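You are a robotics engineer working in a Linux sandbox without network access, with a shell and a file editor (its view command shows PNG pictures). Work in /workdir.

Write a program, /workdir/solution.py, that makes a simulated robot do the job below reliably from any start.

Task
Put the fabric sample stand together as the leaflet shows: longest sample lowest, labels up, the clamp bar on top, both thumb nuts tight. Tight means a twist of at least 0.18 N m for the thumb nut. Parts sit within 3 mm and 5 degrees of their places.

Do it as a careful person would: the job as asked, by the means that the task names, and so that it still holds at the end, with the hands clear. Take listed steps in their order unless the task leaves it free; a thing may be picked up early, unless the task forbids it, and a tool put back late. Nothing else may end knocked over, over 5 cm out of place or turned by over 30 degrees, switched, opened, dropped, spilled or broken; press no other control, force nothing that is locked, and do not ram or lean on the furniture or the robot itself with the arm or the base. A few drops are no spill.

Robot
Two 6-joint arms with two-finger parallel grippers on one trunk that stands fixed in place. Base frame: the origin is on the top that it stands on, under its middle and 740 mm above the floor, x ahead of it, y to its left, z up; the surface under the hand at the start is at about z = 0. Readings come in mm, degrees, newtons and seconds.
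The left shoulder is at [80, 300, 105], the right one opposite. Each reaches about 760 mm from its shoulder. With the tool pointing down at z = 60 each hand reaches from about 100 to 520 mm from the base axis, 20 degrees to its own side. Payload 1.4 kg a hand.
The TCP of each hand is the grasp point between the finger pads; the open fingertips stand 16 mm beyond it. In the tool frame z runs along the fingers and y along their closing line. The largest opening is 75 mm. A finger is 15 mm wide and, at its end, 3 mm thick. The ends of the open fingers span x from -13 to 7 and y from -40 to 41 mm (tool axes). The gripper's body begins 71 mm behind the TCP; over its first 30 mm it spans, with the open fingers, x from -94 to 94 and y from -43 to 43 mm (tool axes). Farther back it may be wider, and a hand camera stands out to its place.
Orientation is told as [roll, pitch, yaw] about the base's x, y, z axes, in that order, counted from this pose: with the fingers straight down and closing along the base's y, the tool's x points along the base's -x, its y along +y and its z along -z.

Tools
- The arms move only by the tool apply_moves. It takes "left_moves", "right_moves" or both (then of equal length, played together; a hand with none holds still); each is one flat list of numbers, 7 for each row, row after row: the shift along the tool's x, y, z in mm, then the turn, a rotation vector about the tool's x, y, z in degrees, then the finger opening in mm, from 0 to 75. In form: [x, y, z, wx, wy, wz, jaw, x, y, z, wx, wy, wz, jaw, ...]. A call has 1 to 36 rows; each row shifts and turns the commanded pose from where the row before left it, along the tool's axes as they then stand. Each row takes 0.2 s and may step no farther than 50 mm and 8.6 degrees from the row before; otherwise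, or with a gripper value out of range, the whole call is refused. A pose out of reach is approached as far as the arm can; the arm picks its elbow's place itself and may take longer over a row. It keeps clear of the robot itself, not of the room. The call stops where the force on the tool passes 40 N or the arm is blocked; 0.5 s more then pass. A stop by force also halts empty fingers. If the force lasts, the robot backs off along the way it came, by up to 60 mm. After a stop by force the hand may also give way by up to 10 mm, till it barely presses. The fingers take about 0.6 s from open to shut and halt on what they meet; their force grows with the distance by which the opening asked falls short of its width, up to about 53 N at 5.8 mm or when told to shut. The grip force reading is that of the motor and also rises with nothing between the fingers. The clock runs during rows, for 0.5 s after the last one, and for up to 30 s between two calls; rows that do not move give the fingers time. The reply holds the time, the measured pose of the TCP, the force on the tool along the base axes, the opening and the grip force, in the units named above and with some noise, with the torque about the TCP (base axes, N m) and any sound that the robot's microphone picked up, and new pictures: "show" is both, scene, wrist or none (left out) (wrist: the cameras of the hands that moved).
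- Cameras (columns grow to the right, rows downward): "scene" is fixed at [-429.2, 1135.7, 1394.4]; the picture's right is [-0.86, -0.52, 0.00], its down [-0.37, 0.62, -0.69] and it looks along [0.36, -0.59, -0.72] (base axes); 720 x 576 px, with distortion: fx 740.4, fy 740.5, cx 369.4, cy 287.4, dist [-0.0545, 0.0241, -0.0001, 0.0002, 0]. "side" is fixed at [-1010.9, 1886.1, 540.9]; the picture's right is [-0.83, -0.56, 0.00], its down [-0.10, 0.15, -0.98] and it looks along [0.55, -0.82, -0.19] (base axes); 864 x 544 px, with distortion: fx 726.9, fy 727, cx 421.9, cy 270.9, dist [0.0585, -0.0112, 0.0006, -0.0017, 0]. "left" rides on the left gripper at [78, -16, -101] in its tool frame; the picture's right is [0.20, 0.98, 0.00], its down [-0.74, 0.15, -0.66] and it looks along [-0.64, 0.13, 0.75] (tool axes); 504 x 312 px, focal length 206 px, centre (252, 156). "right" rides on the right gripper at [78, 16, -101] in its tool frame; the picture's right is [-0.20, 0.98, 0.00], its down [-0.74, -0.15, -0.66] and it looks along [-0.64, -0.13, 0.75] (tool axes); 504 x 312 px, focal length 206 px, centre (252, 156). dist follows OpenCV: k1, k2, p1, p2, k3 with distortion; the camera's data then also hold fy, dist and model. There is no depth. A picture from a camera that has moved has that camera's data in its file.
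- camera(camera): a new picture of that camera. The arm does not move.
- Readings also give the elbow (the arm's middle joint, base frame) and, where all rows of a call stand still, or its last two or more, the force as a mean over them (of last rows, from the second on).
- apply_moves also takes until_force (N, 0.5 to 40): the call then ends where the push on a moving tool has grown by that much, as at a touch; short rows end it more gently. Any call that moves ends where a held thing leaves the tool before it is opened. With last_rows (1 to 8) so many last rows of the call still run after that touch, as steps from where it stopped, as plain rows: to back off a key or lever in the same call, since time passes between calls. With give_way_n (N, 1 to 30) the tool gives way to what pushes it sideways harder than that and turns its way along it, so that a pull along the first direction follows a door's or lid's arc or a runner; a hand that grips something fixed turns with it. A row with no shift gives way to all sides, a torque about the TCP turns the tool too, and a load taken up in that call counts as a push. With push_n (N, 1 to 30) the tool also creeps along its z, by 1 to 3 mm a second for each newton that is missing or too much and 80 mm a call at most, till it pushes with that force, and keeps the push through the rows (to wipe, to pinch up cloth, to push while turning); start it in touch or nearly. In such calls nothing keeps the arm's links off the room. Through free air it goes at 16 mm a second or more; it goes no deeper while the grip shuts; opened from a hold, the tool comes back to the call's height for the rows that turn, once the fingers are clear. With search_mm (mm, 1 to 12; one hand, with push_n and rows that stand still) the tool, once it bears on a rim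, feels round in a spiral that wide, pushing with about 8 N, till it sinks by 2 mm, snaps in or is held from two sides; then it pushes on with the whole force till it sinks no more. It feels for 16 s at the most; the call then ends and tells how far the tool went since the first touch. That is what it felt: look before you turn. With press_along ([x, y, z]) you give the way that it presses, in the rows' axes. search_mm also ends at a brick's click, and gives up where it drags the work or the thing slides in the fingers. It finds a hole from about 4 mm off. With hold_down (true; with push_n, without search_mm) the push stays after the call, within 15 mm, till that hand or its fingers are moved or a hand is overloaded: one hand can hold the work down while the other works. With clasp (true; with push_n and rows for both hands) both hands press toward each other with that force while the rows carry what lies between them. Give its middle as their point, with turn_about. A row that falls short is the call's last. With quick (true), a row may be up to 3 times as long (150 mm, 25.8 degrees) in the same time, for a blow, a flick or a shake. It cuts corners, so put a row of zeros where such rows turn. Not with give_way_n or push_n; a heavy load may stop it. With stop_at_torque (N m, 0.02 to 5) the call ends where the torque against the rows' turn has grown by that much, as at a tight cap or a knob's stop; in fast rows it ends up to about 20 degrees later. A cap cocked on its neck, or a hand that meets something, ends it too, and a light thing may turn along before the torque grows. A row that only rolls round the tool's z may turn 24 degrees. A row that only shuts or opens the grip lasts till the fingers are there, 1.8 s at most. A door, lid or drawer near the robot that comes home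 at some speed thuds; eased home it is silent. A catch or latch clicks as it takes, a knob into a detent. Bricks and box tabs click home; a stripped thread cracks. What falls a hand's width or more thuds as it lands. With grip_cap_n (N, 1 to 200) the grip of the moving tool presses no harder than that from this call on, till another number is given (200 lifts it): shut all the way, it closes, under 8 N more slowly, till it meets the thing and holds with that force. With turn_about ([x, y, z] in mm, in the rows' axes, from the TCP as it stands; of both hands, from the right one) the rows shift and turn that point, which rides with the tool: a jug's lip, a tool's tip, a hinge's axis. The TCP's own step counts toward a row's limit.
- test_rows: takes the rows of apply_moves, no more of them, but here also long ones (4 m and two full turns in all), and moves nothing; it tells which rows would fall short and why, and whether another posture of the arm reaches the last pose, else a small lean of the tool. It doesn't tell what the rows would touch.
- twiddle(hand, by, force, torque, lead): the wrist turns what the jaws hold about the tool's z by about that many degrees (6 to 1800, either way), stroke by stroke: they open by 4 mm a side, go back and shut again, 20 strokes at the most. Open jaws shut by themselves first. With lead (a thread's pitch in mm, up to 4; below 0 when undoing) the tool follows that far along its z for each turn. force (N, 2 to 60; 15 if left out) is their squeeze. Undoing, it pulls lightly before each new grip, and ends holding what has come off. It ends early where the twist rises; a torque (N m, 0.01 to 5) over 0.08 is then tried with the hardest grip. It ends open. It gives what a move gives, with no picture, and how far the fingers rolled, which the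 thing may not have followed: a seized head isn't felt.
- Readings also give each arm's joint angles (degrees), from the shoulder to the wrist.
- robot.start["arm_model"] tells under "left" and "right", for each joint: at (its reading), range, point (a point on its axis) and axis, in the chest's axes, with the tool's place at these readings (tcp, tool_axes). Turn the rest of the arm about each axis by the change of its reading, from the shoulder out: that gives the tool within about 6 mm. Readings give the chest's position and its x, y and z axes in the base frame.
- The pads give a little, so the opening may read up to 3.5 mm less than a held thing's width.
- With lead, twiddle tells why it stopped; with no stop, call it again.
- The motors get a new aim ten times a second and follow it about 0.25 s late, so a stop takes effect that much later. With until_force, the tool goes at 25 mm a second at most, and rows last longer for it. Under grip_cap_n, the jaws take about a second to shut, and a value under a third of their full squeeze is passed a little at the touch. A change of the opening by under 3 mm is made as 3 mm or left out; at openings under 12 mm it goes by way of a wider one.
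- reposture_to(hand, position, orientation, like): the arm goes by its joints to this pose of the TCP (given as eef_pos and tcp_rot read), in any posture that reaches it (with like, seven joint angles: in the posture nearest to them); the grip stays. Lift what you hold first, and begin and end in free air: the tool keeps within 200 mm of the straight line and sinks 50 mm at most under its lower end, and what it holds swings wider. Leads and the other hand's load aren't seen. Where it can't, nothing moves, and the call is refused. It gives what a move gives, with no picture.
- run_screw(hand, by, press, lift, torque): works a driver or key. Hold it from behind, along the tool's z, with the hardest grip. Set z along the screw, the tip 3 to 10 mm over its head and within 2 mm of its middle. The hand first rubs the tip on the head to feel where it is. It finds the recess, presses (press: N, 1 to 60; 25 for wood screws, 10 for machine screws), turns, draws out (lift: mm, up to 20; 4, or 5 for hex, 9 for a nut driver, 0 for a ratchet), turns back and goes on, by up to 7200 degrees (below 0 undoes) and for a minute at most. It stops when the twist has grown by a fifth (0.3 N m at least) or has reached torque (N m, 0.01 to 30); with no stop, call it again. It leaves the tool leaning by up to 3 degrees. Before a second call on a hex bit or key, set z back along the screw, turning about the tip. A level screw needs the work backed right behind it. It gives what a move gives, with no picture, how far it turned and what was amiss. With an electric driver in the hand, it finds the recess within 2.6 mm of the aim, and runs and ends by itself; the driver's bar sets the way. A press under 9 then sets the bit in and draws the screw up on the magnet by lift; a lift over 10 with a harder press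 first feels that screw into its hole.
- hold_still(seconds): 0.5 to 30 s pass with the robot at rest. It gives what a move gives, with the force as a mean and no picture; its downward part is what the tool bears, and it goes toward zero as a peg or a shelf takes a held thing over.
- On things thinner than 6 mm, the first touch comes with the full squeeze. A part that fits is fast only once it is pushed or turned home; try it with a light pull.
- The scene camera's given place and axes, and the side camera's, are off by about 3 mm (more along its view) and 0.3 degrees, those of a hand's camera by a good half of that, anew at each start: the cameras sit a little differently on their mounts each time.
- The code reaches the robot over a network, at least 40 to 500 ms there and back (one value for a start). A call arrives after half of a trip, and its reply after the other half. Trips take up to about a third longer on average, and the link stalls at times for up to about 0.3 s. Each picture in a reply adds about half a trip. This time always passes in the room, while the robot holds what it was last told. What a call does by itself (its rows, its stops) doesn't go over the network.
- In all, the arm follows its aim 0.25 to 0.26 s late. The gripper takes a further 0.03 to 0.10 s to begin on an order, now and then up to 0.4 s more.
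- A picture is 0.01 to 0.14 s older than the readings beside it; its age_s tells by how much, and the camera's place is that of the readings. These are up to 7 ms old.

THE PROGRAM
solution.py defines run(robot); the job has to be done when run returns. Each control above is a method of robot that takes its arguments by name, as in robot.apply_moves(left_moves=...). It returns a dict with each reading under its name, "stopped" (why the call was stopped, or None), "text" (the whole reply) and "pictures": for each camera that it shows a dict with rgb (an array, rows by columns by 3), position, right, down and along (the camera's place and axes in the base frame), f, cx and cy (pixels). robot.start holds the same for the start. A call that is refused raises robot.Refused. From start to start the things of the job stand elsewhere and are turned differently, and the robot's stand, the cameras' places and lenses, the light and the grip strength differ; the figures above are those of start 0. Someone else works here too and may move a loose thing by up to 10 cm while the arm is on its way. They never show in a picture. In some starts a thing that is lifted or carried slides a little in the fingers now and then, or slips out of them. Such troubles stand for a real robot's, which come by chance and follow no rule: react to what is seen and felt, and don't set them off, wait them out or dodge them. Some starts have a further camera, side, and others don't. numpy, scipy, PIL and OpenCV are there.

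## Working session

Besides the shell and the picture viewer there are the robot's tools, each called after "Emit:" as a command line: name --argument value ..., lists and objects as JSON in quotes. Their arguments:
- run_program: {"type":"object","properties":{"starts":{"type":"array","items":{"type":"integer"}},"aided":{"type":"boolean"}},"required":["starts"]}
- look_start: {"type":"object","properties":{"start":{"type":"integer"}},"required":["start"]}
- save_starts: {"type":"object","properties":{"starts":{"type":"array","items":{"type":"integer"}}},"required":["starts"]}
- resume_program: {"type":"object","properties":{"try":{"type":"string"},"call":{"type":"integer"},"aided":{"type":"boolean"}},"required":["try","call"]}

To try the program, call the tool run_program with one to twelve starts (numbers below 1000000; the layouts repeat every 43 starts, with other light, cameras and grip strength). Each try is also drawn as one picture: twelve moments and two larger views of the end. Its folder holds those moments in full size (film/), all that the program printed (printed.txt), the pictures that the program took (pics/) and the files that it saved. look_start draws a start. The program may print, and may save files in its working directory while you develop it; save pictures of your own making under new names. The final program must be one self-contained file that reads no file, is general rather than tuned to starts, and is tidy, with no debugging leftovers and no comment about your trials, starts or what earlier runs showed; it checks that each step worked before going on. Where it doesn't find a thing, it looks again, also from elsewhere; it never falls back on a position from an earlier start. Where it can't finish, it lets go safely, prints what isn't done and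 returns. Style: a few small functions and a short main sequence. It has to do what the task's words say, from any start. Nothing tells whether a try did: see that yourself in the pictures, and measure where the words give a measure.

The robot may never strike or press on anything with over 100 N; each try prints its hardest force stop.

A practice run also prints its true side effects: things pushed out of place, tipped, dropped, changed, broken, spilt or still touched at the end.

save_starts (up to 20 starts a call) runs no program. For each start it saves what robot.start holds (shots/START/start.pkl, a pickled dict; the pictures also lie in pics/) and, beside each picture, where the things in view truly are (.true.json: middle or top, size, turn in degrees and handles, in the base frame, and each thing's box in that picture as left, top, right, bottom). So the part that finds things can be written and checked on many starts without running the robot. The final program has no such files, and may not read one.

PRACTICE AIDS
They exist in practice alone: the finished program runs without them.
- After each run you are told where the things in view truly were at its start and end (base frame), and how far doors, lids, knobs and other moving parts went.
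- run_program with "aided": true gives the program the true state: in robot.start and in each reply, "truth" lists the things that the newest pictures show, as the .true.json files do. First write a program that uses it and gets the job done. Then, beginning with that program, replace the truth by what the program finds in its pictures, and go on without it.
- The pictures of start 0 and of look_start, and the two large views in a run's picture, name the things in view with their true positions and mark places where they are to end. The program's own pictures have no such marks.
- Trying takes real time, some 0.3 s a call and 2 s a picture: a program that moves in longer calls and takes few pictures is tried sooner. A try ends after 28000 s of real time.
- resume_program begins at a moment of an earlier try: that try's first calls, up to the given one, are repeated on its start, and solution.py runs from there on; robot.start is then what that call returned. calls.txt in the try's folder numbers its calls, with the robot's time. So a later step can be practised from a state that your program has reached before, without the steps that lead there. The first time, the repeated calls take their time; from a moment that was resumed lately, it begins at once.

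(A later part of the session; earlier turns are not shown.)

```bash
cd /workdir && cat src/a_geom.py src/b_parts.py src/c_view.py
```

```text
"""Put the fabric sample stand together.

The cameras feed one map that holds the places of the parts and the errors of the arms.
Each part is taken by a planned grasp, measured in the hand, and lowered onto the posts.
Lengths are in mm, angles in degrees, forces in newtons.
"""
from contextlib import suppress
from dataclasses import dataclass
from itertools import product

import cv2
import numpy as np
from numpy.linalg import inv, norm
from scipy.spatial.transform import Rotation

# ---------------------------------------------------------------- geometry and kinematics

DOWN = np.diag([-1.0, 1.0, -1.0])
UP = np.array([0.0, 0.0, 1.0])
BASES = {"left": np.array([60.0, 300.0]), "right": np.array([60.0, -300.0])}
OTHER = {"left": "right", "right": "left"}
SHOULDER_OUT, SHOULDER_HEIGHT = 20.0, 105.1
LINKS = np.array([264.0, 252.24, 74.0])
ELBOW_STRAIGHT = 13.77
WRIST_IN_TOOL = np.array([-44.0, 0.0, -166.3])
JOINT_LOW = np.array([-140.0, -80.0, 26.0, -85.0, -80.0, -111.0])
JOINT_HIGH = np.array([140.0, 110.0, 165.0, 83.5, 80.0, 111.0])
JOINT_ENDS = np.array([147.0, 117.0, 174.0, 87.5, 87.5, 117.5])
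LEVERS = np.array([7.5, 7.0, 5.5, 4.2, 3.0, 1.6])
SWING, SHOULDER = np.eye(6)[:2]
FOLDED = np.array([0.0, -18.0, 118.0, 62.0, 0.0, 0.0])
FINGERTIP = 16.0
TIP = np.array([[1, 0, 0, 0], [0, 1, 0, 0], [0, 0, 1, -FINGERTIP], [0, 0, 0, 1]])


def rot(vector):
    return cv2.Rodrigues(np.radians(np.asarray(vector, float)))[0]


def rotvec(matrix):
    return Rotation.from_matrix(matrix).as_rotvec(degrees=True)


def unit(angle):
    return np.array([np.cos(np.radians(angle)), np.sin(np.radians(angle)), 0.0])


def heading(vector):
    return np.degrees(np.arctan2(vector[..., 1], vector[..., 0]))


def wrap(angle):
    return (angle + 180) % 360 - 180


def pose(position=(0, 0, 0), turn=np.eye(3)):
    matrix = np.eye(4)
    matrix[:3, :3], matrix[:3, 3] = turn, position
    return matrix


def planar(x, y, yaw, z=0.0):
    return pose((x, y, z), rot((0, 0, yaw)))


def raised(poses, height):
    return pose((0, 0, height)) @ poses


def nudged(frame, twist):
    """The frame shifted by twist[:3] and turned about its own origin by twist[3:]."""
    return pose(frame[:3, 3] + twist[:3], rot(twist[3:]) @ frame[:3, :3])


def twist_between(start, end):
    return np.r_[end[:3, 3] - start[:3, 3], rotvec(end[:3, :3] @ start[:3, :3].T)]


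def apply(frames, points):
    return np.asarray(points, float) @ np.swapaxes(frames[..., :3, :3], -1, -2) + frames[..., None, :3, 3]


def arm_points(side, joints):
    """Shoulder, elbow, wrist pitch joint and wrist middle for joints of shape (..., 6)."""
    pitch = np.radians(np.cumsum(joints[..., 1:4], -1) - [0, ELBOW_STRAIGHT, 0])
    zero = np.zeros_like(pitch[..., :1])
    out = SHOULDER_OUT + np.concatenate([zero, np.cumsum(LINKS * np.sin(pitch), -1)], -1)
    up = SHOULDER_HEIGHT + np.concatenate([zero, np.cumsum(LINKS * np.cos(pitch), -1)], -1)
    swing = np.radians(joints[..., :1])
    return np.stack([BASES[side][0] + out * np.cos(swing), BASES[side][1] + out * np.sin(swing), up], -1)


def forward(side, joints):
    """Tool poses for joints (swing, shoulder, elbow, wrist pitch, wrist yaw, roll)."""
    joints = np.asarray(joints, float)
    flat = joints.reshape(-1, 6)
    wrist = np.c_[flat[:, 1:4].sum(1) - 180, flat[:, 4:]]
    turn = Rotation.from_rotvec(flat[:, :1] * UP, degrees=True) * Rotation.from_euler("YXZ", wrist, degrees=True)
    poses = np.tile(np.eye(4), (len(flat), 1, 1))
    poses[:, :3, :3] = turn.as_matrix() @ DOWN
    poses[:, :3, 3] = arm_points(side, flat)[:, 3] - poses[:, :3, :3] @ WRIST_IN_TOOL
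    return poses.reshape(joints.shape[:-1] + (4, 4))


def inverse(side, poses):
    """Joints for tool poses; the elbow comes out straight where a pose is too far away."""
    wrist = poses[..., :3, 3] + poses[..., :3, :3] @ WRIST_IN_TOOL
    offset = wrist[..., :2] - BASES[side]
    swing = np.arctan2(offset[..., 1], offset[..., 0])
    turn = poses[..., :3, :3] @ DOWN
    cos, sin = np.cos(swing)[..., None], np.sin(swing)[..., None]
    along, across = cos * turn[..., 0, :] + sin * turn[..., 1, :], cos * turn[..., 1, :] - sin * turn[..., 0, :]
    pitch = np.arctan2(along[..., 2], turn[..., 2, 2])
    yaw, roll = -np.arcsin(np.clip(across[..., 2], -1, 1)), np.arctan2(across[..., 0], across[..., 1])
    out = norm(offset, axis=-1) - SHOULDER_OUT + LINKS[2] * np.sin(pitch)
    up = wrist[..., 2] - SHOULDER_HEIGHT + LINKS[2] * np.cos(pitch)
    bend = np.arccos(np.clip((out**2 + up**2 - LINKS[0]**2 - LINKS[1]**2) / (2 * LINKS[0] * LINKS[1]), -1, 1))
    shoulder = np.arctan2(out, up) - np.arctan2(LINKS[1] * np.sin(bend), LINKS[0] + LINKS[1] * np.cos(bend))
    elbow = bend + np.radians(ELBOW_STRAIGHT)
    return np.degrees(np.stack([swing, shoulder, elbow, pitch + np.pi - shoulder - elbow, yaw, roll], -1))


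def read_pose(reply, side):
    turn = Rotation.from_euler("xyz", reply[side + "_tcp_rot"], degrees=True).as_matrix()
    return pose(reply[side + "_eef_pos"], turn @ DOWN)


def tool_pose(position, yaw=0.0, lean=0.0):
    """Fingers down, closing across the direction yaw, with their tips swung ahead by lean."""
    return pose(position, rot((0, 0, yaw)) @ rot((0, -lean, 0)) @ DOWN)


def sensitivity(function, at, step=0.05):
    """Columns: the twist of the frame function(at) for a unit change of each entry of at."""
    frame = function(at)
    return np.array([twist_between(frame, function(at + step * one)) / step for one in np.eye(len(at))]).T
# ---------------------------------------------------------------- the parts

HOLE_FROM_END, HOLE_SPACING, LABEL_FROM_END = 22.0, 58.0, 8.0
NUT_LEAD_IN, NUT_CHAMFER = 6.5, 1.0
POSTS = np.array([[42.0, 0.0, 98.0], [100.0, 0.0, 98.0]])


@dataclass(eq=False)
class Part:
    """A part of the stand. Its frame lies in the middle of its underside, x toward its holes."""
    name: str
    kind: str
    size: tuple
    colour: tuple
    where: str = "lost"
    fallen: bool = False
    slot: slice = None
    tried: tuple = ()
    tight: bool = False

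    @property
    def done(self):
        return self.where == "stand" and (self.tight or self.kind != "nut")

    @property
    def faint(self):
        """Whether the part is nearly as pale as the table and its label."""
        return min(self.colour) > 0.8

    @property
    def holes(self):
        far = self.size[0] / 2 - HOLE_FROM_END
        holes = np.array([[far - HOLE_SPACING, 0, self.size[2]], [far, 0, self.size[2]]])
        return holes if self.kind in ("sample", "bar") else holes[:0]

    @property
    def open_holes(self):
        return self.holes[:0] if self.where == "stand" else self.holes

    def outline(self, step=6.0):
        """Points around the underside and their outward normals."""
        half = np.array([*self.size[:2], 0]) / 2
        if self.kind == "nut":
            normals = np.array([unit(angle) for angle in range(0, 360, 12)])
            return normals * (half - NUT_CHAMFER), normals
        points, normals = [], []
        for angle in range(0, 360, 90):
            normal, tangent = unit(angle), unit(angle + 90)
            reach = abs(tangent @ half) - 4
            for along in np.linspace(-reach, reach, int(2 * reach / step) + 2):
                points.append(normal * half + tangent * along)
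                normals.append(normal)
        return np.array(points), np.array(normals)


def kit():
    """The foot and the parts in the leaflet's order, with their colours as parts of the table's."""
    return [
        Part("foot", "foot", (280, 95.4, 19.2), (0.35, 0.36, 0.385)),
        Part("navy sample", "sample", (250, 50, 8), (0.30, 0.35, 0.51)),
        Part("teal sample", "sample", (229, 50, 8), (0.30, 0.60, 0.68)),
        Part("green sample", "sample", (208, 50, 8), (0.50, 0.60, 0.42)),
        Part("yellow sample", "sample", (187, 50, 8), (1.02, 0.89, 0.29)),
        Part("red sample", "sample", (166, 50, 8), (0.87, 0.43, 0.365)),
        Part("beige sample", "sample", (145, 50, 8), (0.97, 0.93, 0.87)),
        Part("grey sample", "sample", (124, 50, 8), (0.67, 0.675, 0.74)),
        Part("clamp bar", "bar", (102, 50, 10), (0.50, 0.37, 0.31)),
        Part("first thumb nut", "nut", (26.6, 26.6, 16.6), (0.80, 0.63, 0.30)),
        Part("second thumb nut", "nut", (26.6, 26.6, 16.6), (0.80, 0.63, 0.30)),
    ]
# ---------------------------------------------------------------- pictures

GAMMA = 2.0
FINGER = np.array([[x, y, 18] for x in (8, -14) for y in (-1, 5)]
                  + [[x, y, -50] for x in (9, -32) for y in (-1, 28)]
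                  + [[x, y, -72] for x in (9, -50) for y in (-1, 28)], float)
CROSS = np.array([[0, 0], [3, 0], [-3, 0], [0, 3], [0, -3]])
PALM = np.array(list(product((9, -94), (-46, 46), (-69, -100))), float)


def camera_frame(picture):
    left, _, right = np.linalg.svd(np.array([picture["right"], picture["down"], picture["along"]]).T)
    return pose(picture["position"], left @ right)


class View:
    """A picture with its camera and, for each pixel, the depth up to which nothing is known to cover it."""

    def __init__(self, name, picture):
        self.name, self.picture = name, picture
        self.camera = camera_frame(picture)
        self.image = cv2.GaussianBlur((picture["rgb"].astype(np.float32) / 255)**GAMMA, (0, 0), 0.7)
        self.free = np.full(self.image.shape[:2], 1e4, np.float32)
        self.readings = self.slack = self.tool = self.by_errors = None

    def project(self, points):
        """Pixels and depths of points."""
        local = (points - self.camera[:3, 3]) @ self.camera[:3, :3]
        depth = local[..., 2]
        flat = local[..., :2] / np.maximum(depth, 1.0)[..., None]
        lens = self.picture
        if lens.get("dist") is not None:
            k1, k2, p1, p2, k3 = lens["dist"]
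            square = np.minimum((flat**2).sum(-1, keepdims=True), 2.0)
            flat = flat * (1 + square * (k1 + square * (k2 + square * k3)) + 2 * (flat @ [[p2], [p1]])) + square * [p2, p1]
        return flat * [lens["f"], lens.get("fy") or lens["f"]] + [lens["cx"] - 0.5, lens["cy"] - 0.5], depth

    def cover(self, points):
        """Mask the hull of points."""
        pixels, depth = self.project(points)
        if (depth > 10).sum() > 2:
            hull = cv2.convexHull(np.int32(np.clip(pixels[depth > 10], -5000, 5000).round()))
            self.free = np.minimum(self.free, cv2.fillConvexPoly(self.free.copy(), hull, depth.min() - 5))

    def cover_balls(self, balls):
        for pixel, depth, radius in zip(*self.project(balls[:, :3]), balls[:, 3]):
            if depth > radius + 20 and norm(pixel) < 5000:
                disc = np.int32(pixel).tolist(), int(self.picture["f"] * radius / depth)
                self.free = np.minimum(self.free, cv2.circle(self.free.copy(), *disc, depth - radius, -1))

    def sample(self, pixels, image=None):
        grid = np.clip(pixels, -1e4, 1e4).astype(np.float32).reshape(len(pixels), -1, 2)
        image, method = (self.image, cv2.INTER_LINEAR) if image is None else (image, cv2.INTER_NEAREST)
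        values = cv2.remap(image, grid, None, method, borderMode=cv2.BORDER_CONSTANT)
        return values.reshape(pixels.shape[:-1] + image.shape[2:])

    def shows(self, points, blockers=()):
        """Which points are in the picture and hidden neither by the robot nor by blockers."""
        pixels, depth = self.project(points)
        free = cv2.erode(self.free, np.ones((5, 5)), borderValue=0)
        seen = (depth > 30) & (self.sample(pixels, free) > depth)
        for size, frame in blockers:
            seen &= ~crosses_box(self.camera[:3, 3], points, size, frame)
        return seen

    def pull(self, points, directions):
        """How the pixels of points move along image directions for each mm that the points move."""
        local = (points - self.camera[:3, 3]) @ self.camera[:3, :3]
        depth = local[:, 2:]
        gradient = np.c_[directions, -(directions * local[:, :2]).sum(1, keepdims=True) / depth]
        return (gradient * self.picture["f"] / depth) @ self.camera[:3, :3].T


def crosses_box(eye, points, size, frame, margin=2.0):
    start, ends = apply(inv(frame), [eye])[0], apply(inv(frame), points)
    high = np.array([size[0] / 2, size[1] / 2, size[2]]) + margin
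    low = np.array([-high[0], -high[1], 0])
    rays = ends - start + 1e-9
    first, second = (low - start) / rays, (high - start) / rays
    enter, leave = np.minimum(first, second).max(-1), np.maximum(first, second).min(-1)
    return (enter < leave) & (enter < 1) & (leave > 0)


def tint(light):
    """Brightness and two hues, scaled so that shade counts for little."""
    red, green, blue = np.moveaxis(light**(1 / GAMMA), -1, 0)
    grey = (red + green + blue) / 3 + 0.03
    return np.stack([np.log(grey) / 3, (red - green) / grey, (blue - green) / grey], -1)


def face_tint(view, part, frame, blockers):
    """The tint of the part's upper face, or None where too little of it is in view."""
    points = apply(frame, part.outline()[0] * 0.6 + UP * part.size[2])
    points = points[view.shows(points, blockers)]
    return np.median(tint(view.sample(view.project(points)[0])), 0) if len(points) > 3 else None


def visible_edges(view, part, frame, blockers):
    """Points on the part's edges, their outward normals, and the sign of the step in brightness there."""
    points, normals = part.outline()
    points, normals = apply(frame, points), normals @ frame[:3, :3].T
    facing = ((view.camera[:3, 3] - points) * normals).sum(1) > 0
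    top = points + frame[:3, 2] * part.size[2]
    shaded = facing & (part.kind != "nut") & (frame[2, 3] < 12)
    use_top = ~facing | (part.kind != "nut")
    use_bottom = facing if part.kind == "nut" else shaded & (part.kind != "foot")
    name_plate = (normals @ frame[:3, 0] < -0.5) & (part.kind == "foot")
    signs = np.r_[-1.0 * (shaded & ~name_plate)[use_top], shaded[use_bottom]]
    points, normals = np.r_[top[use_top], points[use_bottom]], np.r_[normals[use_top], normals[use_bottom]]
    seen = view.shows(points, blockers)
    return points[seen], normals[seen], signs[seen]


def match_edges(view, part, frame, blockers, radius):
    """Edge points, the image normals there, how far along them the picture has each edge (or nan), how clearly."""
    points, outward, signs = visible_edges(view, part, frame, blockers)
    if len(points) == 0:
        return points, np.zeros((0, 2)), np.zeros(0), np.zeros(0)
    pixels, depth = view.project(points)
    along = view.project(points + np.cross(frame[:3, 2], outward))[0] - pixels
    along /= norm(along, axis=1, keepdims=True) + 1e-9
    across = along[:, ::-1] * [-1, 1]
    across *= np.sign(((view.project(points + outward)[0] - pixels) * across).sum(1))[:, None]
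    steps = np.arange(-radius - 3, radius + 3.1, 0.5)
    spread = np.arange(-1, 2) * (0.5 if part.kind == "nut" else 1.5)
    grid = pixels[:, None, None] + steps[:, None, None] * across[:, None, None] + spread[:, None] * along[:, None, None]
    light, free = view.sample(grid).mean(2), view.sample(grid[:, :, 1], view.free) > depth[:, None]
    inner, outer, steps = light[:, :-8], light[:, 8:], steps[4:-4]
    slope = (light[:, 5:-3] - light[:, 3:-5]) * 255 / GAMMA
    strength = np.where(signs[:, None] == 0, norm(slope, axis=2), signs[:, None] * slope.sum(2) / np.sqrt(3))
    gain = ((inner + outer).mean(2) / 2 + 0.003)**(1 / GAMMA - 1) * free[:, 3:-5] * free[:, 5:-3]
    contrast = np.maximum(strength * gain, 0)
    appeal = contrast / (contrast + 12) * np.exp(-0.5 * (steps / radius)**2)
    face = face_tint(view, part, frame, blockers)
    if face is not None:
        scale = [0, 0.5, 0.5] if part.kind == "nut" else 1
        inside, outside = (norm((tint(side) - face) * scale, axis=2) for side in (inner, outer))
        appeal /= 1 + np.where(signs[:, None] > 0, 0, inside / (0.06 + 0.25 * outside))**2
    appeal[:, 1:-1] *= (strength[:, 1:-1] >= strength[:, :-2]) & (strength[:, 1:-1] >= strength[:, 2:])
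    each, peak = np.arange(len(points)), 1 + np.argmax(appeal[:, 1:-1], 1)
    before, best, after = (strength[each, peak + k] for k in (-1, 0, 1))
    offset = steps[peak] + 0.25 * (before - after) / np.minimum(before - 2 * best + after, -1e-6)
    clear = appeal[each, peak]
    return points, across, np.where(clear > 0.1, offset, np.nan), clear / 0.7


def match_holes(view, part, frame, blockers, radius=3.0):
    """For each hole in view: its middle and where the picture has a ring of edges, in the plane of the part's face."""
    steps = np.arange(-14, 14.1, 0.5)
    flat = np.stack(np.meshgrid(steps, steps, [0]), -1)[:, :, 0]
    rim, found = norm(flat, axis=-1), []
    ring = (np.exp(2j * np.radians(heading(flat)) - ((rim - 5) / 3)**4))[12:-12, 12:-12]
    for hole in part.open_holes:
        points = apply(frame, hole + flat)
        if not view.shows(points[rim < 9], blockers).all():
            continue
        down, right = np.gradient(cv2.GaussianBlur(view.sample(view.project(points)[0])**(1 / GAMMA), (0, 0), 1), axis=(0, 1))
        size = norm(right + 1j * down, axis=-1)
        edges = ((right + 1j * down)**2).sum(-1) / (size**2 + (0.003 + 0.8 * np.percentile(size[rim < 9], 90))**2)
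        score = (cv2.filter2D(edges.real, -1, ring.real) + cv2.filter2D(edges.imag, -1, ring.imag)) * (rim < 7)
        weight = np.maximum(score - 0.8 * score.max(), 0)
        middle = (flat * weight[..., None]).sum((0, 1)) / (weight.sum() + 1e-9)
        if norm(middle) < radius and score.max() > 0.095 * abs(ring).sum():
            found.append(apply(frame, [hole, hole + middle]))
    return found


def measure(view, part, frame, blockers, radius, holes=True):
    """Misfits in pixels between the picture and the part at frame, with the points and their pull."""
    matches = match_edges(view, part, frame, blockers, radius)
    points, across, misfit, weight = (column[~np.isnan(matches[2])] for column in matches)
    for expected, found in match_holes(view, part, frame, blockers, 6.0) if holes else ():
        points, across = np.r_[points, [expected] * 2], np.r_[across, np.eye(2)]
        misfit = np.r_[misfit, view.project(found)[0] - view.project(expected)[0]]
        weight = np.r_[weight, 15.0, 15.0]
    weight = weight / (1 + (misfit / max(0.5, radius / 3))**2)
    return points, view.pull(points, across), misfit, weight


def twist_rows(points, pull, origin):
    """How misfits answer to a twist of the points about origin."""
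    return np.c_[pull, np.radians(np.cross(points - origin, pull))]


def support(view, part, frame, blockers):
    """How many edge points of the part should be seen, and which share of them the picture confirms."""
    found = np.abs(match_edges(view, part, frame, blockers, 3)[2]) < 1.3
    count = (found | (visible_edges(view, part, frame, blockers)[2] >= 0)).sum()
    return count, found.sum() / max(count, 1)


def agreement(view, part, frames, blockers):
    """For each frame: how many of the part's ends, holes and label the view bears out, less twice those it denies."""
    face, end = face_tint(view, part, frames[len(frames) // 2], blockers), part.size[0] / 2
    if face is None or part.kind == "nut":
        return np.zeros(len(frames))
    marks = [[[(side * (end + 8), y), (side * (end - 5), y)] for y in (14, 19)] for side in (-1, 1)]
    marks += [[[(x, 0), (x + step, 0)] for step in (-12, 12)] for x in part.open_holes[:, 0]]
    marks += [[[(LABEL_FROM_END - end, y), (20 - end, y)] for y in (-12, 2)]] * (part.kind == "sample")
    spots = np.array([[*(mark + CROSS), beside] for mark, beside in np.reshape(marks, (-1, 2, 2))])
    points = apply(frames, np.insert(spots.reshape(-1, 2), 2, part.size[2], axis=1))
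    tints = tint(view.sample(view.project(points)[0])).reshape(len(frames), len(spots), -1, 3)
    own, off_face = tint(np.array(part.colour)**GAMMA), (tints[:, :, -1] - face) * [0.6, 1, 1]
    contrast, first_hole, label = tints - tints[:, :, -1:], 4, 4 + 2 * len(part.open_holes)
    ray = view.camera[:3, 3] - frames[len(frames) // 2, :3, 3]
    blur = 1 + 0.04 * norm(ray)**3 / (view.picture["f"]**2 * abs(ray[2]) + 1)
    holes = contrast[:, first_hole:label, :, 0]
    contrast = np.c_[norm(contrast[:, :first_hole, 0], axis=-1) / (0.025 + 0.1 * norm(own)),
                     np.maximum(-holes, holes / 2).max(2) * blur / 0.06, contrast[:, label:, :, 0].max(2) / 0.03]
    stands_out = 1 - 1 / (1 + contrast**3)
    on_face = 1 / (1 + (norm(off_face, axis=-1) / (norm(off_face + own * [0.6, 1, 1], axis=-1) + 1e-6))**4)
    votes = (2 * np.minimum(stands_out, on_face) - 1) * view.shows(points, blockers).reshape(tints.shape[:3]).all(2)
    votes[:, label:] = np.maximum(votes[:, label:], -0.3 if part.faint else -1)
    return np.minimum(votes, 2 * votes).sum(1) / 2


def shown(view, part, frame, blockers):
    """Whether the view bears out the part at frame."""
    return support(view, part, frame, blockers)[1] > 0.5 and agreement(view, part, frame[None], blockers)[0] > -0.7
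```

```bash
cd /workdir && cat src/d_map.py src/f_arm.py
```

```text
# ---------------------------------------------------------------- the map

JOINT_ERROR = np.array([0.6, 0.7, 1.0, 2.5, 2.0, 3.0])
JOINT_DRIFT = np.array([0.08, 0.08, 0.12, 0.12, 0.12, 0.12])
BACKLASH = np.array([0.135, 0.04, 0.02, 0.03, 0.12, 0.13])
STAND_ERROR = np.array([3.0, 3.0, 4.0, 0.4, 0.7, 0.2])
BACKLASH_ERROR = np.array([0.05, 0.02, 0.02, 0.03, 0.06, 0.06])
MOUNT_ERROR = np.array([2.0, 2.0, 2.0, 0.3, 0.3, 0.3])
SCENE_ERROR = np.array([4.0, 4.0, 4.0, 0.3, 0.3, 0.3])
SCALE_ERROR = np.full(6, 0.6)
REST_JOINTS = np.array([0.0, 25.0, 73.5, 81.5, 0.0, 0.0])
GRIP_ERROR = np.array([1.3, 0.8, 1.0, 0.7, 0.7, 1.5])
SLIP_ERROR = np.array([4.0, 0.5, 2.0, 1.0, 4.0, 1.0])
FIND_ERROR = np.array([8.0, 8.0, 12.0, 3.0, 3.0, 4.0])
FALL_ERROR = np.array([12.0, 12.0, 12.0, 8.0, 8.0, 6.0])


class World:
    """A Kalman filter over the places of the parts and the errors of arms and cameras."""

    def __init__(self, start):
        self.parts = kit()
        self.foot = self.parts[0]
        self.mounts = {side: inv(read_pose(start, side)) @ camera_frame(start["pictures"][side]) for side in BASES}
        self.postures = {side: inverse(side, read_pose(start, side)) for side in BASES}
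        self.last_joints, self.parked = dict(self.postures), dict.fromkeys(BASES, FOLDED)
        self.bench = self.leaflet = None
        arm_error = np.r_[JOINT_ERROR, JOINT_DRIFT, SCALE_ERROR, BACKLASH_ERROR, STAND_ERROR, MOUNT_ERROR]
        spreads = [arm_error, arm_error, SCENE_ERROR] + [np.full(6, 0.01)] * len(self.parts)
        ends = np.cumsum([len(spread) for spread in spreads])
        slots = [slice(end - len(spread), end) for end, spread in zip(ends, spreads)]
        self.slots = dict(zip(("left", "right", "scene"), slots))
        for part, slot in zip(self.parts, slots[3:]):
            part.slot = slot
        self.state, self.covariance = np.zeros(ends[-1]), np.diag(np.concatenate(spreads)**2)

    def frame(self, part):
        state = self.state[part.slot]
        frame = pose(state[:3], rot(state[3:] * [1, 1, 0]) @ rot(state[3:] * UP))
        return self.frame(self.foot) @ frame if part.where == "stand" else frame

    def height(self, part):
        return self.state[part.slot][2]

    def place(self, part, frame, where="table", spread=15.0):
        """Forget what was known of the part's place and start afresh; only a fallen part may lie raised or askew."""
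        if where == "stand":
            frame, part.fallen = inv(self.frame(self.foot)) @ frame, False
        tilt = np.cross(UP, frame[:3, 2]) * part.fallen
        tilt *= np.degrees(np.arcsin(norm(tilt))) / (norm(tilt) + 1e-9)
        height = frame[2, 3] if part.fallen or where == "stand" else 0.0
        self.state[part.slot] = *frame[:2, 3], height, *tilt[:2], heading((rot(-tilt) @ frame[:3, :3])[:, 0])
        self.covariance[part.slot], self.covariance[:, part.slot] = 0, 0
        loose = [20, 8, 8] if part.fallen else [0.01] * 3
        self.covariance[part.slot, part.slot] = np.diag([spread, spread, *loose, min(spread / 2, 10)])**2
        part.where = where

    def on(self, *places):
        return [part for part in self.parts if part.where in places]

    @property
    def top(self):
        """The uppermost flat part of the stand."""
        return [self.foot, *(part for part in self.on("stand") if part.kind != "nut")][-1]

    def blockers(self, but):
        """The sizes and frames of the things that may hide this part."""
        return [(part.size, self.frame(part)) for part in self.on("table", "stand")
                if part is not but and (but.where != "stand" or self.height(part) > self.height(but))]

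    def joint_error(self, side, readings, slack, errors=None):
        """How far the links stand from their motors; slack runs from -1 to 1 through the gears' play."""
        offset, drift, scale, backlash = (self.state[self.slots[side]] if errors is None else errors)[:24].reshape(4, 6)
        return offset + drift + scale * (readings - REST_JOINTS) / 100 - (BACKLASH + backlash) * slack

    def stand(self, side, errors=None):
        """The shift and tilt of an arm's base; the readings are zeroed so that they hold at rest."""
        errors, base = self.state[self.slots[side]] if errors is None else errors, pose((*BASES[side], 0))
        read, true = forward(side, [REST_JOINTS, REST_JOINTS + errors[:6]])[:, :3, 3]
        return pose(read - true) @ nudged(base, errors[24:30]) @ inv(base)

    def camera(self, view, errors):
        if view.name not in BASES:
            return nudged(camera_frame(view.picture), errors)
        joints = view.readings + self.joint_error(view.name, view.readings, view.slack, errors)
        tool = self.stand(view.name, errors) @ forward(view.name, joints)
        return tool @ nudged(self.mounts[view.name], errors[30:])

    def aim_view(self, view):
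        errors = self.state[self.slots[view.name]]
        view.camera = self.camera(view, errors)
        if view.name in BASES:
            view.tool = view.camera @ inv(nudged(self.mounts[view.name], errors[30:]))

    def age(self, side, joints):
        """Let the part of an arm's error that hangs on its posture fade with the way it has gone."""
        keep = np.exp(-0.05 - norm(joints - self.last_joints[side]) / 60)
        drift = np.arange(6, 12) + self.slots[side].start
        self.state[drift] *= keep
        self.covariance[drift] *= keep
        self.covariance[:, drift] *= keep
        self.covariance[drift, drift] += (1 - keep**2) * JOINT_DRIFT**2
        self.last_joints[side] = joints

    def rows(self, view, part, points, pull):
        """How the pixels of these points of the part answer to the state."""
        rows = np.zeros((len(points), len(self.state)))
        rows[:, self.slots[view.name]] = -twist_rows(points, pull, view.camera[:3, 3]) @ view.by_errors
        rows[:, part.slot] = twist_rows(points, pull, self.frame(part)[:3, 3])
        if part.where == "stand":
            foot = self.frame(self.foot)
            rows[:, part.slot] = rows[:, part.slot] @ np.kron(np.eye(2), foot[:3, :3])
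            rows[:, self.foot.slot] = twist_rows(points, pull, foot[:3, 3])
        return rows

    def spot_rows(self, view, part, spots):
        """How the pixels of these spots, given in the part's frame, answer to the state."""
        points = apply(self.frame(part), spots).repeat(2, axis=0)
        return self.rows(view, part, points, view.pull(points, np.tile(np.eye(2), (len(spots), 1))))

    def doubt(self, view, part):
        """By how many pixels the part may stand off its expected place in the view."""
        rows = self.spot_rows(view, part, spots_in_view(view, part, self.frame(part)))
        return np.sqrt((rows @ self.covariance * rows).sum() / 4)

    def sight(self, view, part, frame):
        """Take in that the part shows at frame; if the map can't explain that, the part has been moved."""
        spots = spots_in_view(view, part, frame)
        for _ in range(3):
            rows = self.spot_rows(view, part, spots)
            misfit = (view.project(apply(frame, spots))[0] - view.project(apply(self.frame(part), spots))[0]).ravel()
            weights = inv(rows @ self.covariance @ rows.T + 3.0**2 * np.eye(8))
            if part.where == "table" and misfit @ weights @ misfit < 25:
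                gain = self.covariance @ rows.T @ weights
                self.state += gain @ misfit
                self.covariance -= gain @ rows @ self.covariance
                break
            self.place(part, frame, spread=60.0)
        self.aim_view(view)

    def absorb(self, view, parts):
        """Fit the state to the edges of these parts in the view."""
        prior, information = self.state.copy(), inv(self.covariance)
        widest = 2.5 * max(self.doubt(view, part) for part in parts)
        for radius in [wide for wide in (16, 12, 8) if wide < widest] + [6, 4, 3, 2, 2]:
            total, push = information.copy(), information @ (prior - self.state)
            for part in parts:
                points, pull, misfit, weight = measure(view, part, self.frame(part), self.blockers(part), radius)
                rows = self.rows(view, part, points, pull)
                far = np.maximum(1.0, norm(points - view.camera[:3, 3], axis=1) / 280)
                weighted = rows.T * weight / (max(1.0, radius / 2) * far)**2
                total, push = total + weighted @ rows, push + weighted @ misfit
            self.state += np.linalg.solve(total, push)
            self.aim_view(view)
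        self.covariance = inv(total)

    def confirm(self, view, parts):
        """Fit the state to those of the parts that the view shows where the map has them, and return these."""
        while parts:
            before = self.state.copy(), self.covariance.copy()
            self.absorb(view, parts)
            kept = [part for part in parts if shown(view, part, self.frame(part), self.blockers(part))]
            if kept == parts:
                break
            self.state, self.covariance = before
            self.aim_view(view)
            parts = kept
        return parts

    def in_view(self, view):
        """The parts on the table and on top of the stack that should show well, the best marked first."""
        parts = self.on("table") + [self.top] * (self.foot.where == "table")
        ranges = {part: norm(self.frame(part)[:3, 3] - view.camera[:3, 3]) for part in parts}
        near = [part for part in ranges if view.name == "scene" or ranges[part] < 520]
        return [part for part in sorted(near, key=lambda part: (part.kind != "sample", ranges[part]))
                if len(visible_edges(view, part, self.frame(part), self.blockers(part))[0]) > 12]

    def view(self, name, picture, opening=0.0, slack=0.0):
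        """The picture with the best known place of its camera and with the gripper masked."""
        view = View(name, picture)
        if name in BASES:
            view.readings, view.slack = inverse(name, view.camera @ inv(self.mounts[name])), slack
            view.camera = self.mounts[name]
            finger = FINGER + [0, opening / 2, 0]
            for hull in (finger, finger * [1, -1, 1], PALM):
                view.cover(hull)
            self.age(name, view.readings)
        view.by_errors = sensitivity(lambda errors: self.camera(view, errors), self.state[self.slots[name]])
        self.aim_view(view)
        return view


def spots_in_view(view, part, frame):
    """Four spots around the part's face, in its frame, spread over as much of it as the picture holds."""
    rim = part.outline()[0] + UP * part.size[2]
    seen = view.shows(apply(frame, rim))
    rim = rim[seen] if seen.sum() > 3 else rim
    return rim[(np.arange(1, 8, 2) * len(rim)) // 8]


def fit_frame(view, part, frame, pivot, spread, radii, blockers=(), holes=True):
    """The part's frame that suits its edges and holes in the view; spread tells how far off it may be about pivot."""
    axes, origin, moved = np.kron(np.eye(2), pivot[:3, :3]), pivot[:3, 3], np.zeros(6)
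    information = axes @ np.diag(spread**-2.0) @ axes.T
    for radius in radii:
        points, pull, misfit, weight = measure(view, part, frame, blockers, radius, holes)
        rows = twist_rows(points, pull, origin)
        weighted = rows.T * weight / max(1.0, radius / 2)**2
        change = np.linalg.solve(information + weighted @ rows, weighted @ misfit - information @ moved)
        frame, moved = nudged(pose(origin), change) @ pose(-origin) @ frame, moved + change
    return frame
# ---------------------------------------------------------------- the arms

DEAD_BAND = np.array([0.25, 0.9, 0.65, 0.8, 0.75, 0.75])
SOFTNESS = np.array([0.041, 0.041, 0.041, 0.16, 0.16, 0.16])


class Trouble(Exception):
    """A step didn't work."""


class Arm:
    """One arm, driven in joint space with a lead that makes up for the friction in its joints."""

    def __init__(self, robot, world, side):
        self.robot, self.world, self.side = robot, world, side
        self.reply = robot.start
        self.restart()
        self.way, self.slack, self.trim = np.zeros((3, 6))
        self.jaw, self.margin = 75.0, 0
        self.part = self.hold = None

    def sensed(self, name):
        return self.reply[f"{self.side}_{name}"]

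    @property
    def readings(self):
        return inverse(self.side, read_pose(self.reply, self.side))

    @property
    def joints(self):
        """Where the links truly stand."""
        return self.readings + self.world.joint_error(self.side, self.readings, self.slack)

    @property
    def tool(self):
        return self.world.stand(self.side) @ forward(self.side, self.joints)

    @property
    def load(self):
        """The frame of the part in the hand."""
        return self.tool @ self.hold

    def solve(self, poses):
        return inverse(self.side, inv(self.world.stand(self.side)) @ poses)

    def spaced(self, aims, step):
        """Joint values that lead from the command through the aims in rows that the robot accepts."""
        path = [self.aim]
        for aim in aims:
            for count in range(1, 200):
                joints = np.linspace(path[-1], aim, count + 1)
                poses = forward(self.side, joints)
                rows = inv(poses[:-1]) @ poses[1:]
                if norm(rows[:, :3, 3], axis=1).max() <= step and norm(rotvec(rows[:, :3, :3]), axis=1).max() <= 8.4:
                    break
            path += list(joints[1:])
        return np.array(path[1:])

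    def kept_clear(self, aims):
        """The aims, pushed aside where the robot would refuse them as too near to its own body."""
        body, hand = trunk() + limbs(self.side, self.world.postures), hand_balls(max(self.jaw, self.sensed("width")))
        pushes = np.array([pose(2 * unit(angle)) for angle in range(0, 360, 45)])
        for _ in range(4 + self.margin):
            near = np.flatnonzero(clearance(arm_balls(self.side, aims, hand), body) < self.margin)
            if len(near):
                options = inverse(self.side, pushes[:, None] @ forward(self.side, aims[near]))
                best = clearance(arm_balls(self.side, options, hand), body).argmax(0)
                aims[near] = options[best, range(len(near))]
        return aims

    def row_to(self, aim):
        """The row that takes the command to these joints, rounded as the robot rounds it."""
        change = inv(self.command) @ forward(self.side, aim)
        shift, turn = change[:3, 3].round(1), rotvec(change[:3, :3]).round(2)
        self.aim, self.command = aim, self.command @ pose(shift, rot(turn))
        return [*shift.tolist(), *turn.tolist(), float(self.jaw)]

    def restart(self):
        self.aim, self.command = self.readings, read_pose(self.reply, self.side)

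    def play(self, aims, step=45.0, rest=1):
        """Send the command through these joint values."""
        aims = self.spaced(np.clip([*aims, *[aims[-1]] * rest], -JOINT_ENDS, JOINT_ENDS), step)
        aims = self.spaced(self.kept_clear(aims), step + 3)
        for stretch in np.array_split(aims, -(-len(aims) // 36)):
            rows = [number for aim in stretch for number in self.row_to(aim)]
            self.reply = self.robot.apply_moves(**{self.side + "_moves": rows})
            self.world.postures[self.side] = self.readings
            if self.reply["stopped"] or "out of reach" in self.reply["text"]:
                self.restart()
                self.margin += 6 * ("would meet" in self.reply["text"])
                raise Trouble(f"the {self.side} arm was stopped")

    def sync(self):
        """Make sure of the commanded pose; the hand has to be in free air."""
        self.restart()
        self.margin = 0
        self.reply = self.robot.reposture_to(hand=self.side, position=self.sensed("eef_pos"),
                                             orientation=self.sensed("tcp_rot"))

    def move(self, path, **options):
        """Bring the links through these angles."""
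        aims, passed = [], [self.readings]
        for before, after in zip([self.joints, *path], path):
            self.way = np.where(abs(after - before) * LEVERS > 0.3, np.sign(after - before), self.way)
            passed.append(after - self.world.joint_error(self.side, after, self.way))
            aims.append(passed[-1] + self.way * DEAD_BAND + self.trim)
        self.play(aims, **options)
        self.track(passed[:-1])

    def track(self, passed):
        """Follow the play in the gears along the readings passed."""
        for change in np.diff([*passed, self.readings], axis=0):
            self.slack = np.clip(self.slack + change / BACKLASH.max(), -1, 1)

    def travel(self, goal):
        """Go to these joint values by a free route."""
        carried = hand_balls(self.jaw if self.part is None else self.part.size[1])
        if self.part:
            carried = np.r_[carried, placed(self.hold, part_balls(self.part))]
        path = route(self.world, self.side, self.joints, goal, carried)
        if path is None:
            raise Trouble(f"the {self.side} arm has no free way")
        self.trim[:] = 0
        self.move(path, rest=3)

    def above(self, target, height):
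        return lifted(self.side, self.solve(target), height)

    def rise(self, height):
        self.move([lifted(self.side, self.joints, height * share) for share in (0.3, 0.6, 1)], step=15)

    def line(self, target, spacing=25.0, **options):
        """Move the tool straight to the target."""
        start = self.tool
        twist = twist_between(start, target)
        count = int(max(norm(twist[:3]) / spacing, norm(twist[3:]) / 8)) + 1
        self.move(self.solve(np.array([nudged(start, twist * (k + 1) / count) for k in range(count)])), **options)

    def hover(self, target, rise=10.0):
        """Come to the target from above, each joint always from the same side, and learn from what is missed."""
        goal, above = self.solve(target), self.above(target, rise)
        way = np.where(abs(goal - above) * LEVERS > 4, np.sign(goal - above), 1)
        back = above - way * np.maximum(0, 4 / LEVERS - way * (goal - above))
        self.move([above, back, back, (back + goal) / 2, goal])
        self.trim += (0.5 - 0.2 * SHOULDER) * np.clip(goal - self.joints, -1.5, 1.5)

    def dip(self, depth):
        """Lower the tool by the shoulder alone, which leaves its place over the stand as it is."""
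        start = self.readings
        lever = norm(self.tool[:2, 3] - BASES[self.side]) - SHOULDER_OUT
        self.play([start + self.trim + SHOULDER * (np.degrees(depth / lever) + DEAD_BAND)], step=5)
        self.track([start])

    def pressing(self, target, force):
        """Joints that make the tool press down with this force where it is held at the target."""
        joints = self.solve(target)
        return joints - force * SOFTNESS * sensitivity(lambda joints: forward(self.side, joints), joints)[2]

    def grip(self, jaw):
        self.jaw = jaw
        self.play([self.aim], rest=2)

    def grips(self, part):
        return abs(self.sensed("width") - part.size[1] + 1.2) < 2.5

    def look(self):
        picture = self.robot.camera(camera=self.side)["pictures"][self.side]
        return self.world.view(self.side, picture, self.sensed("width"), self.slack)
```

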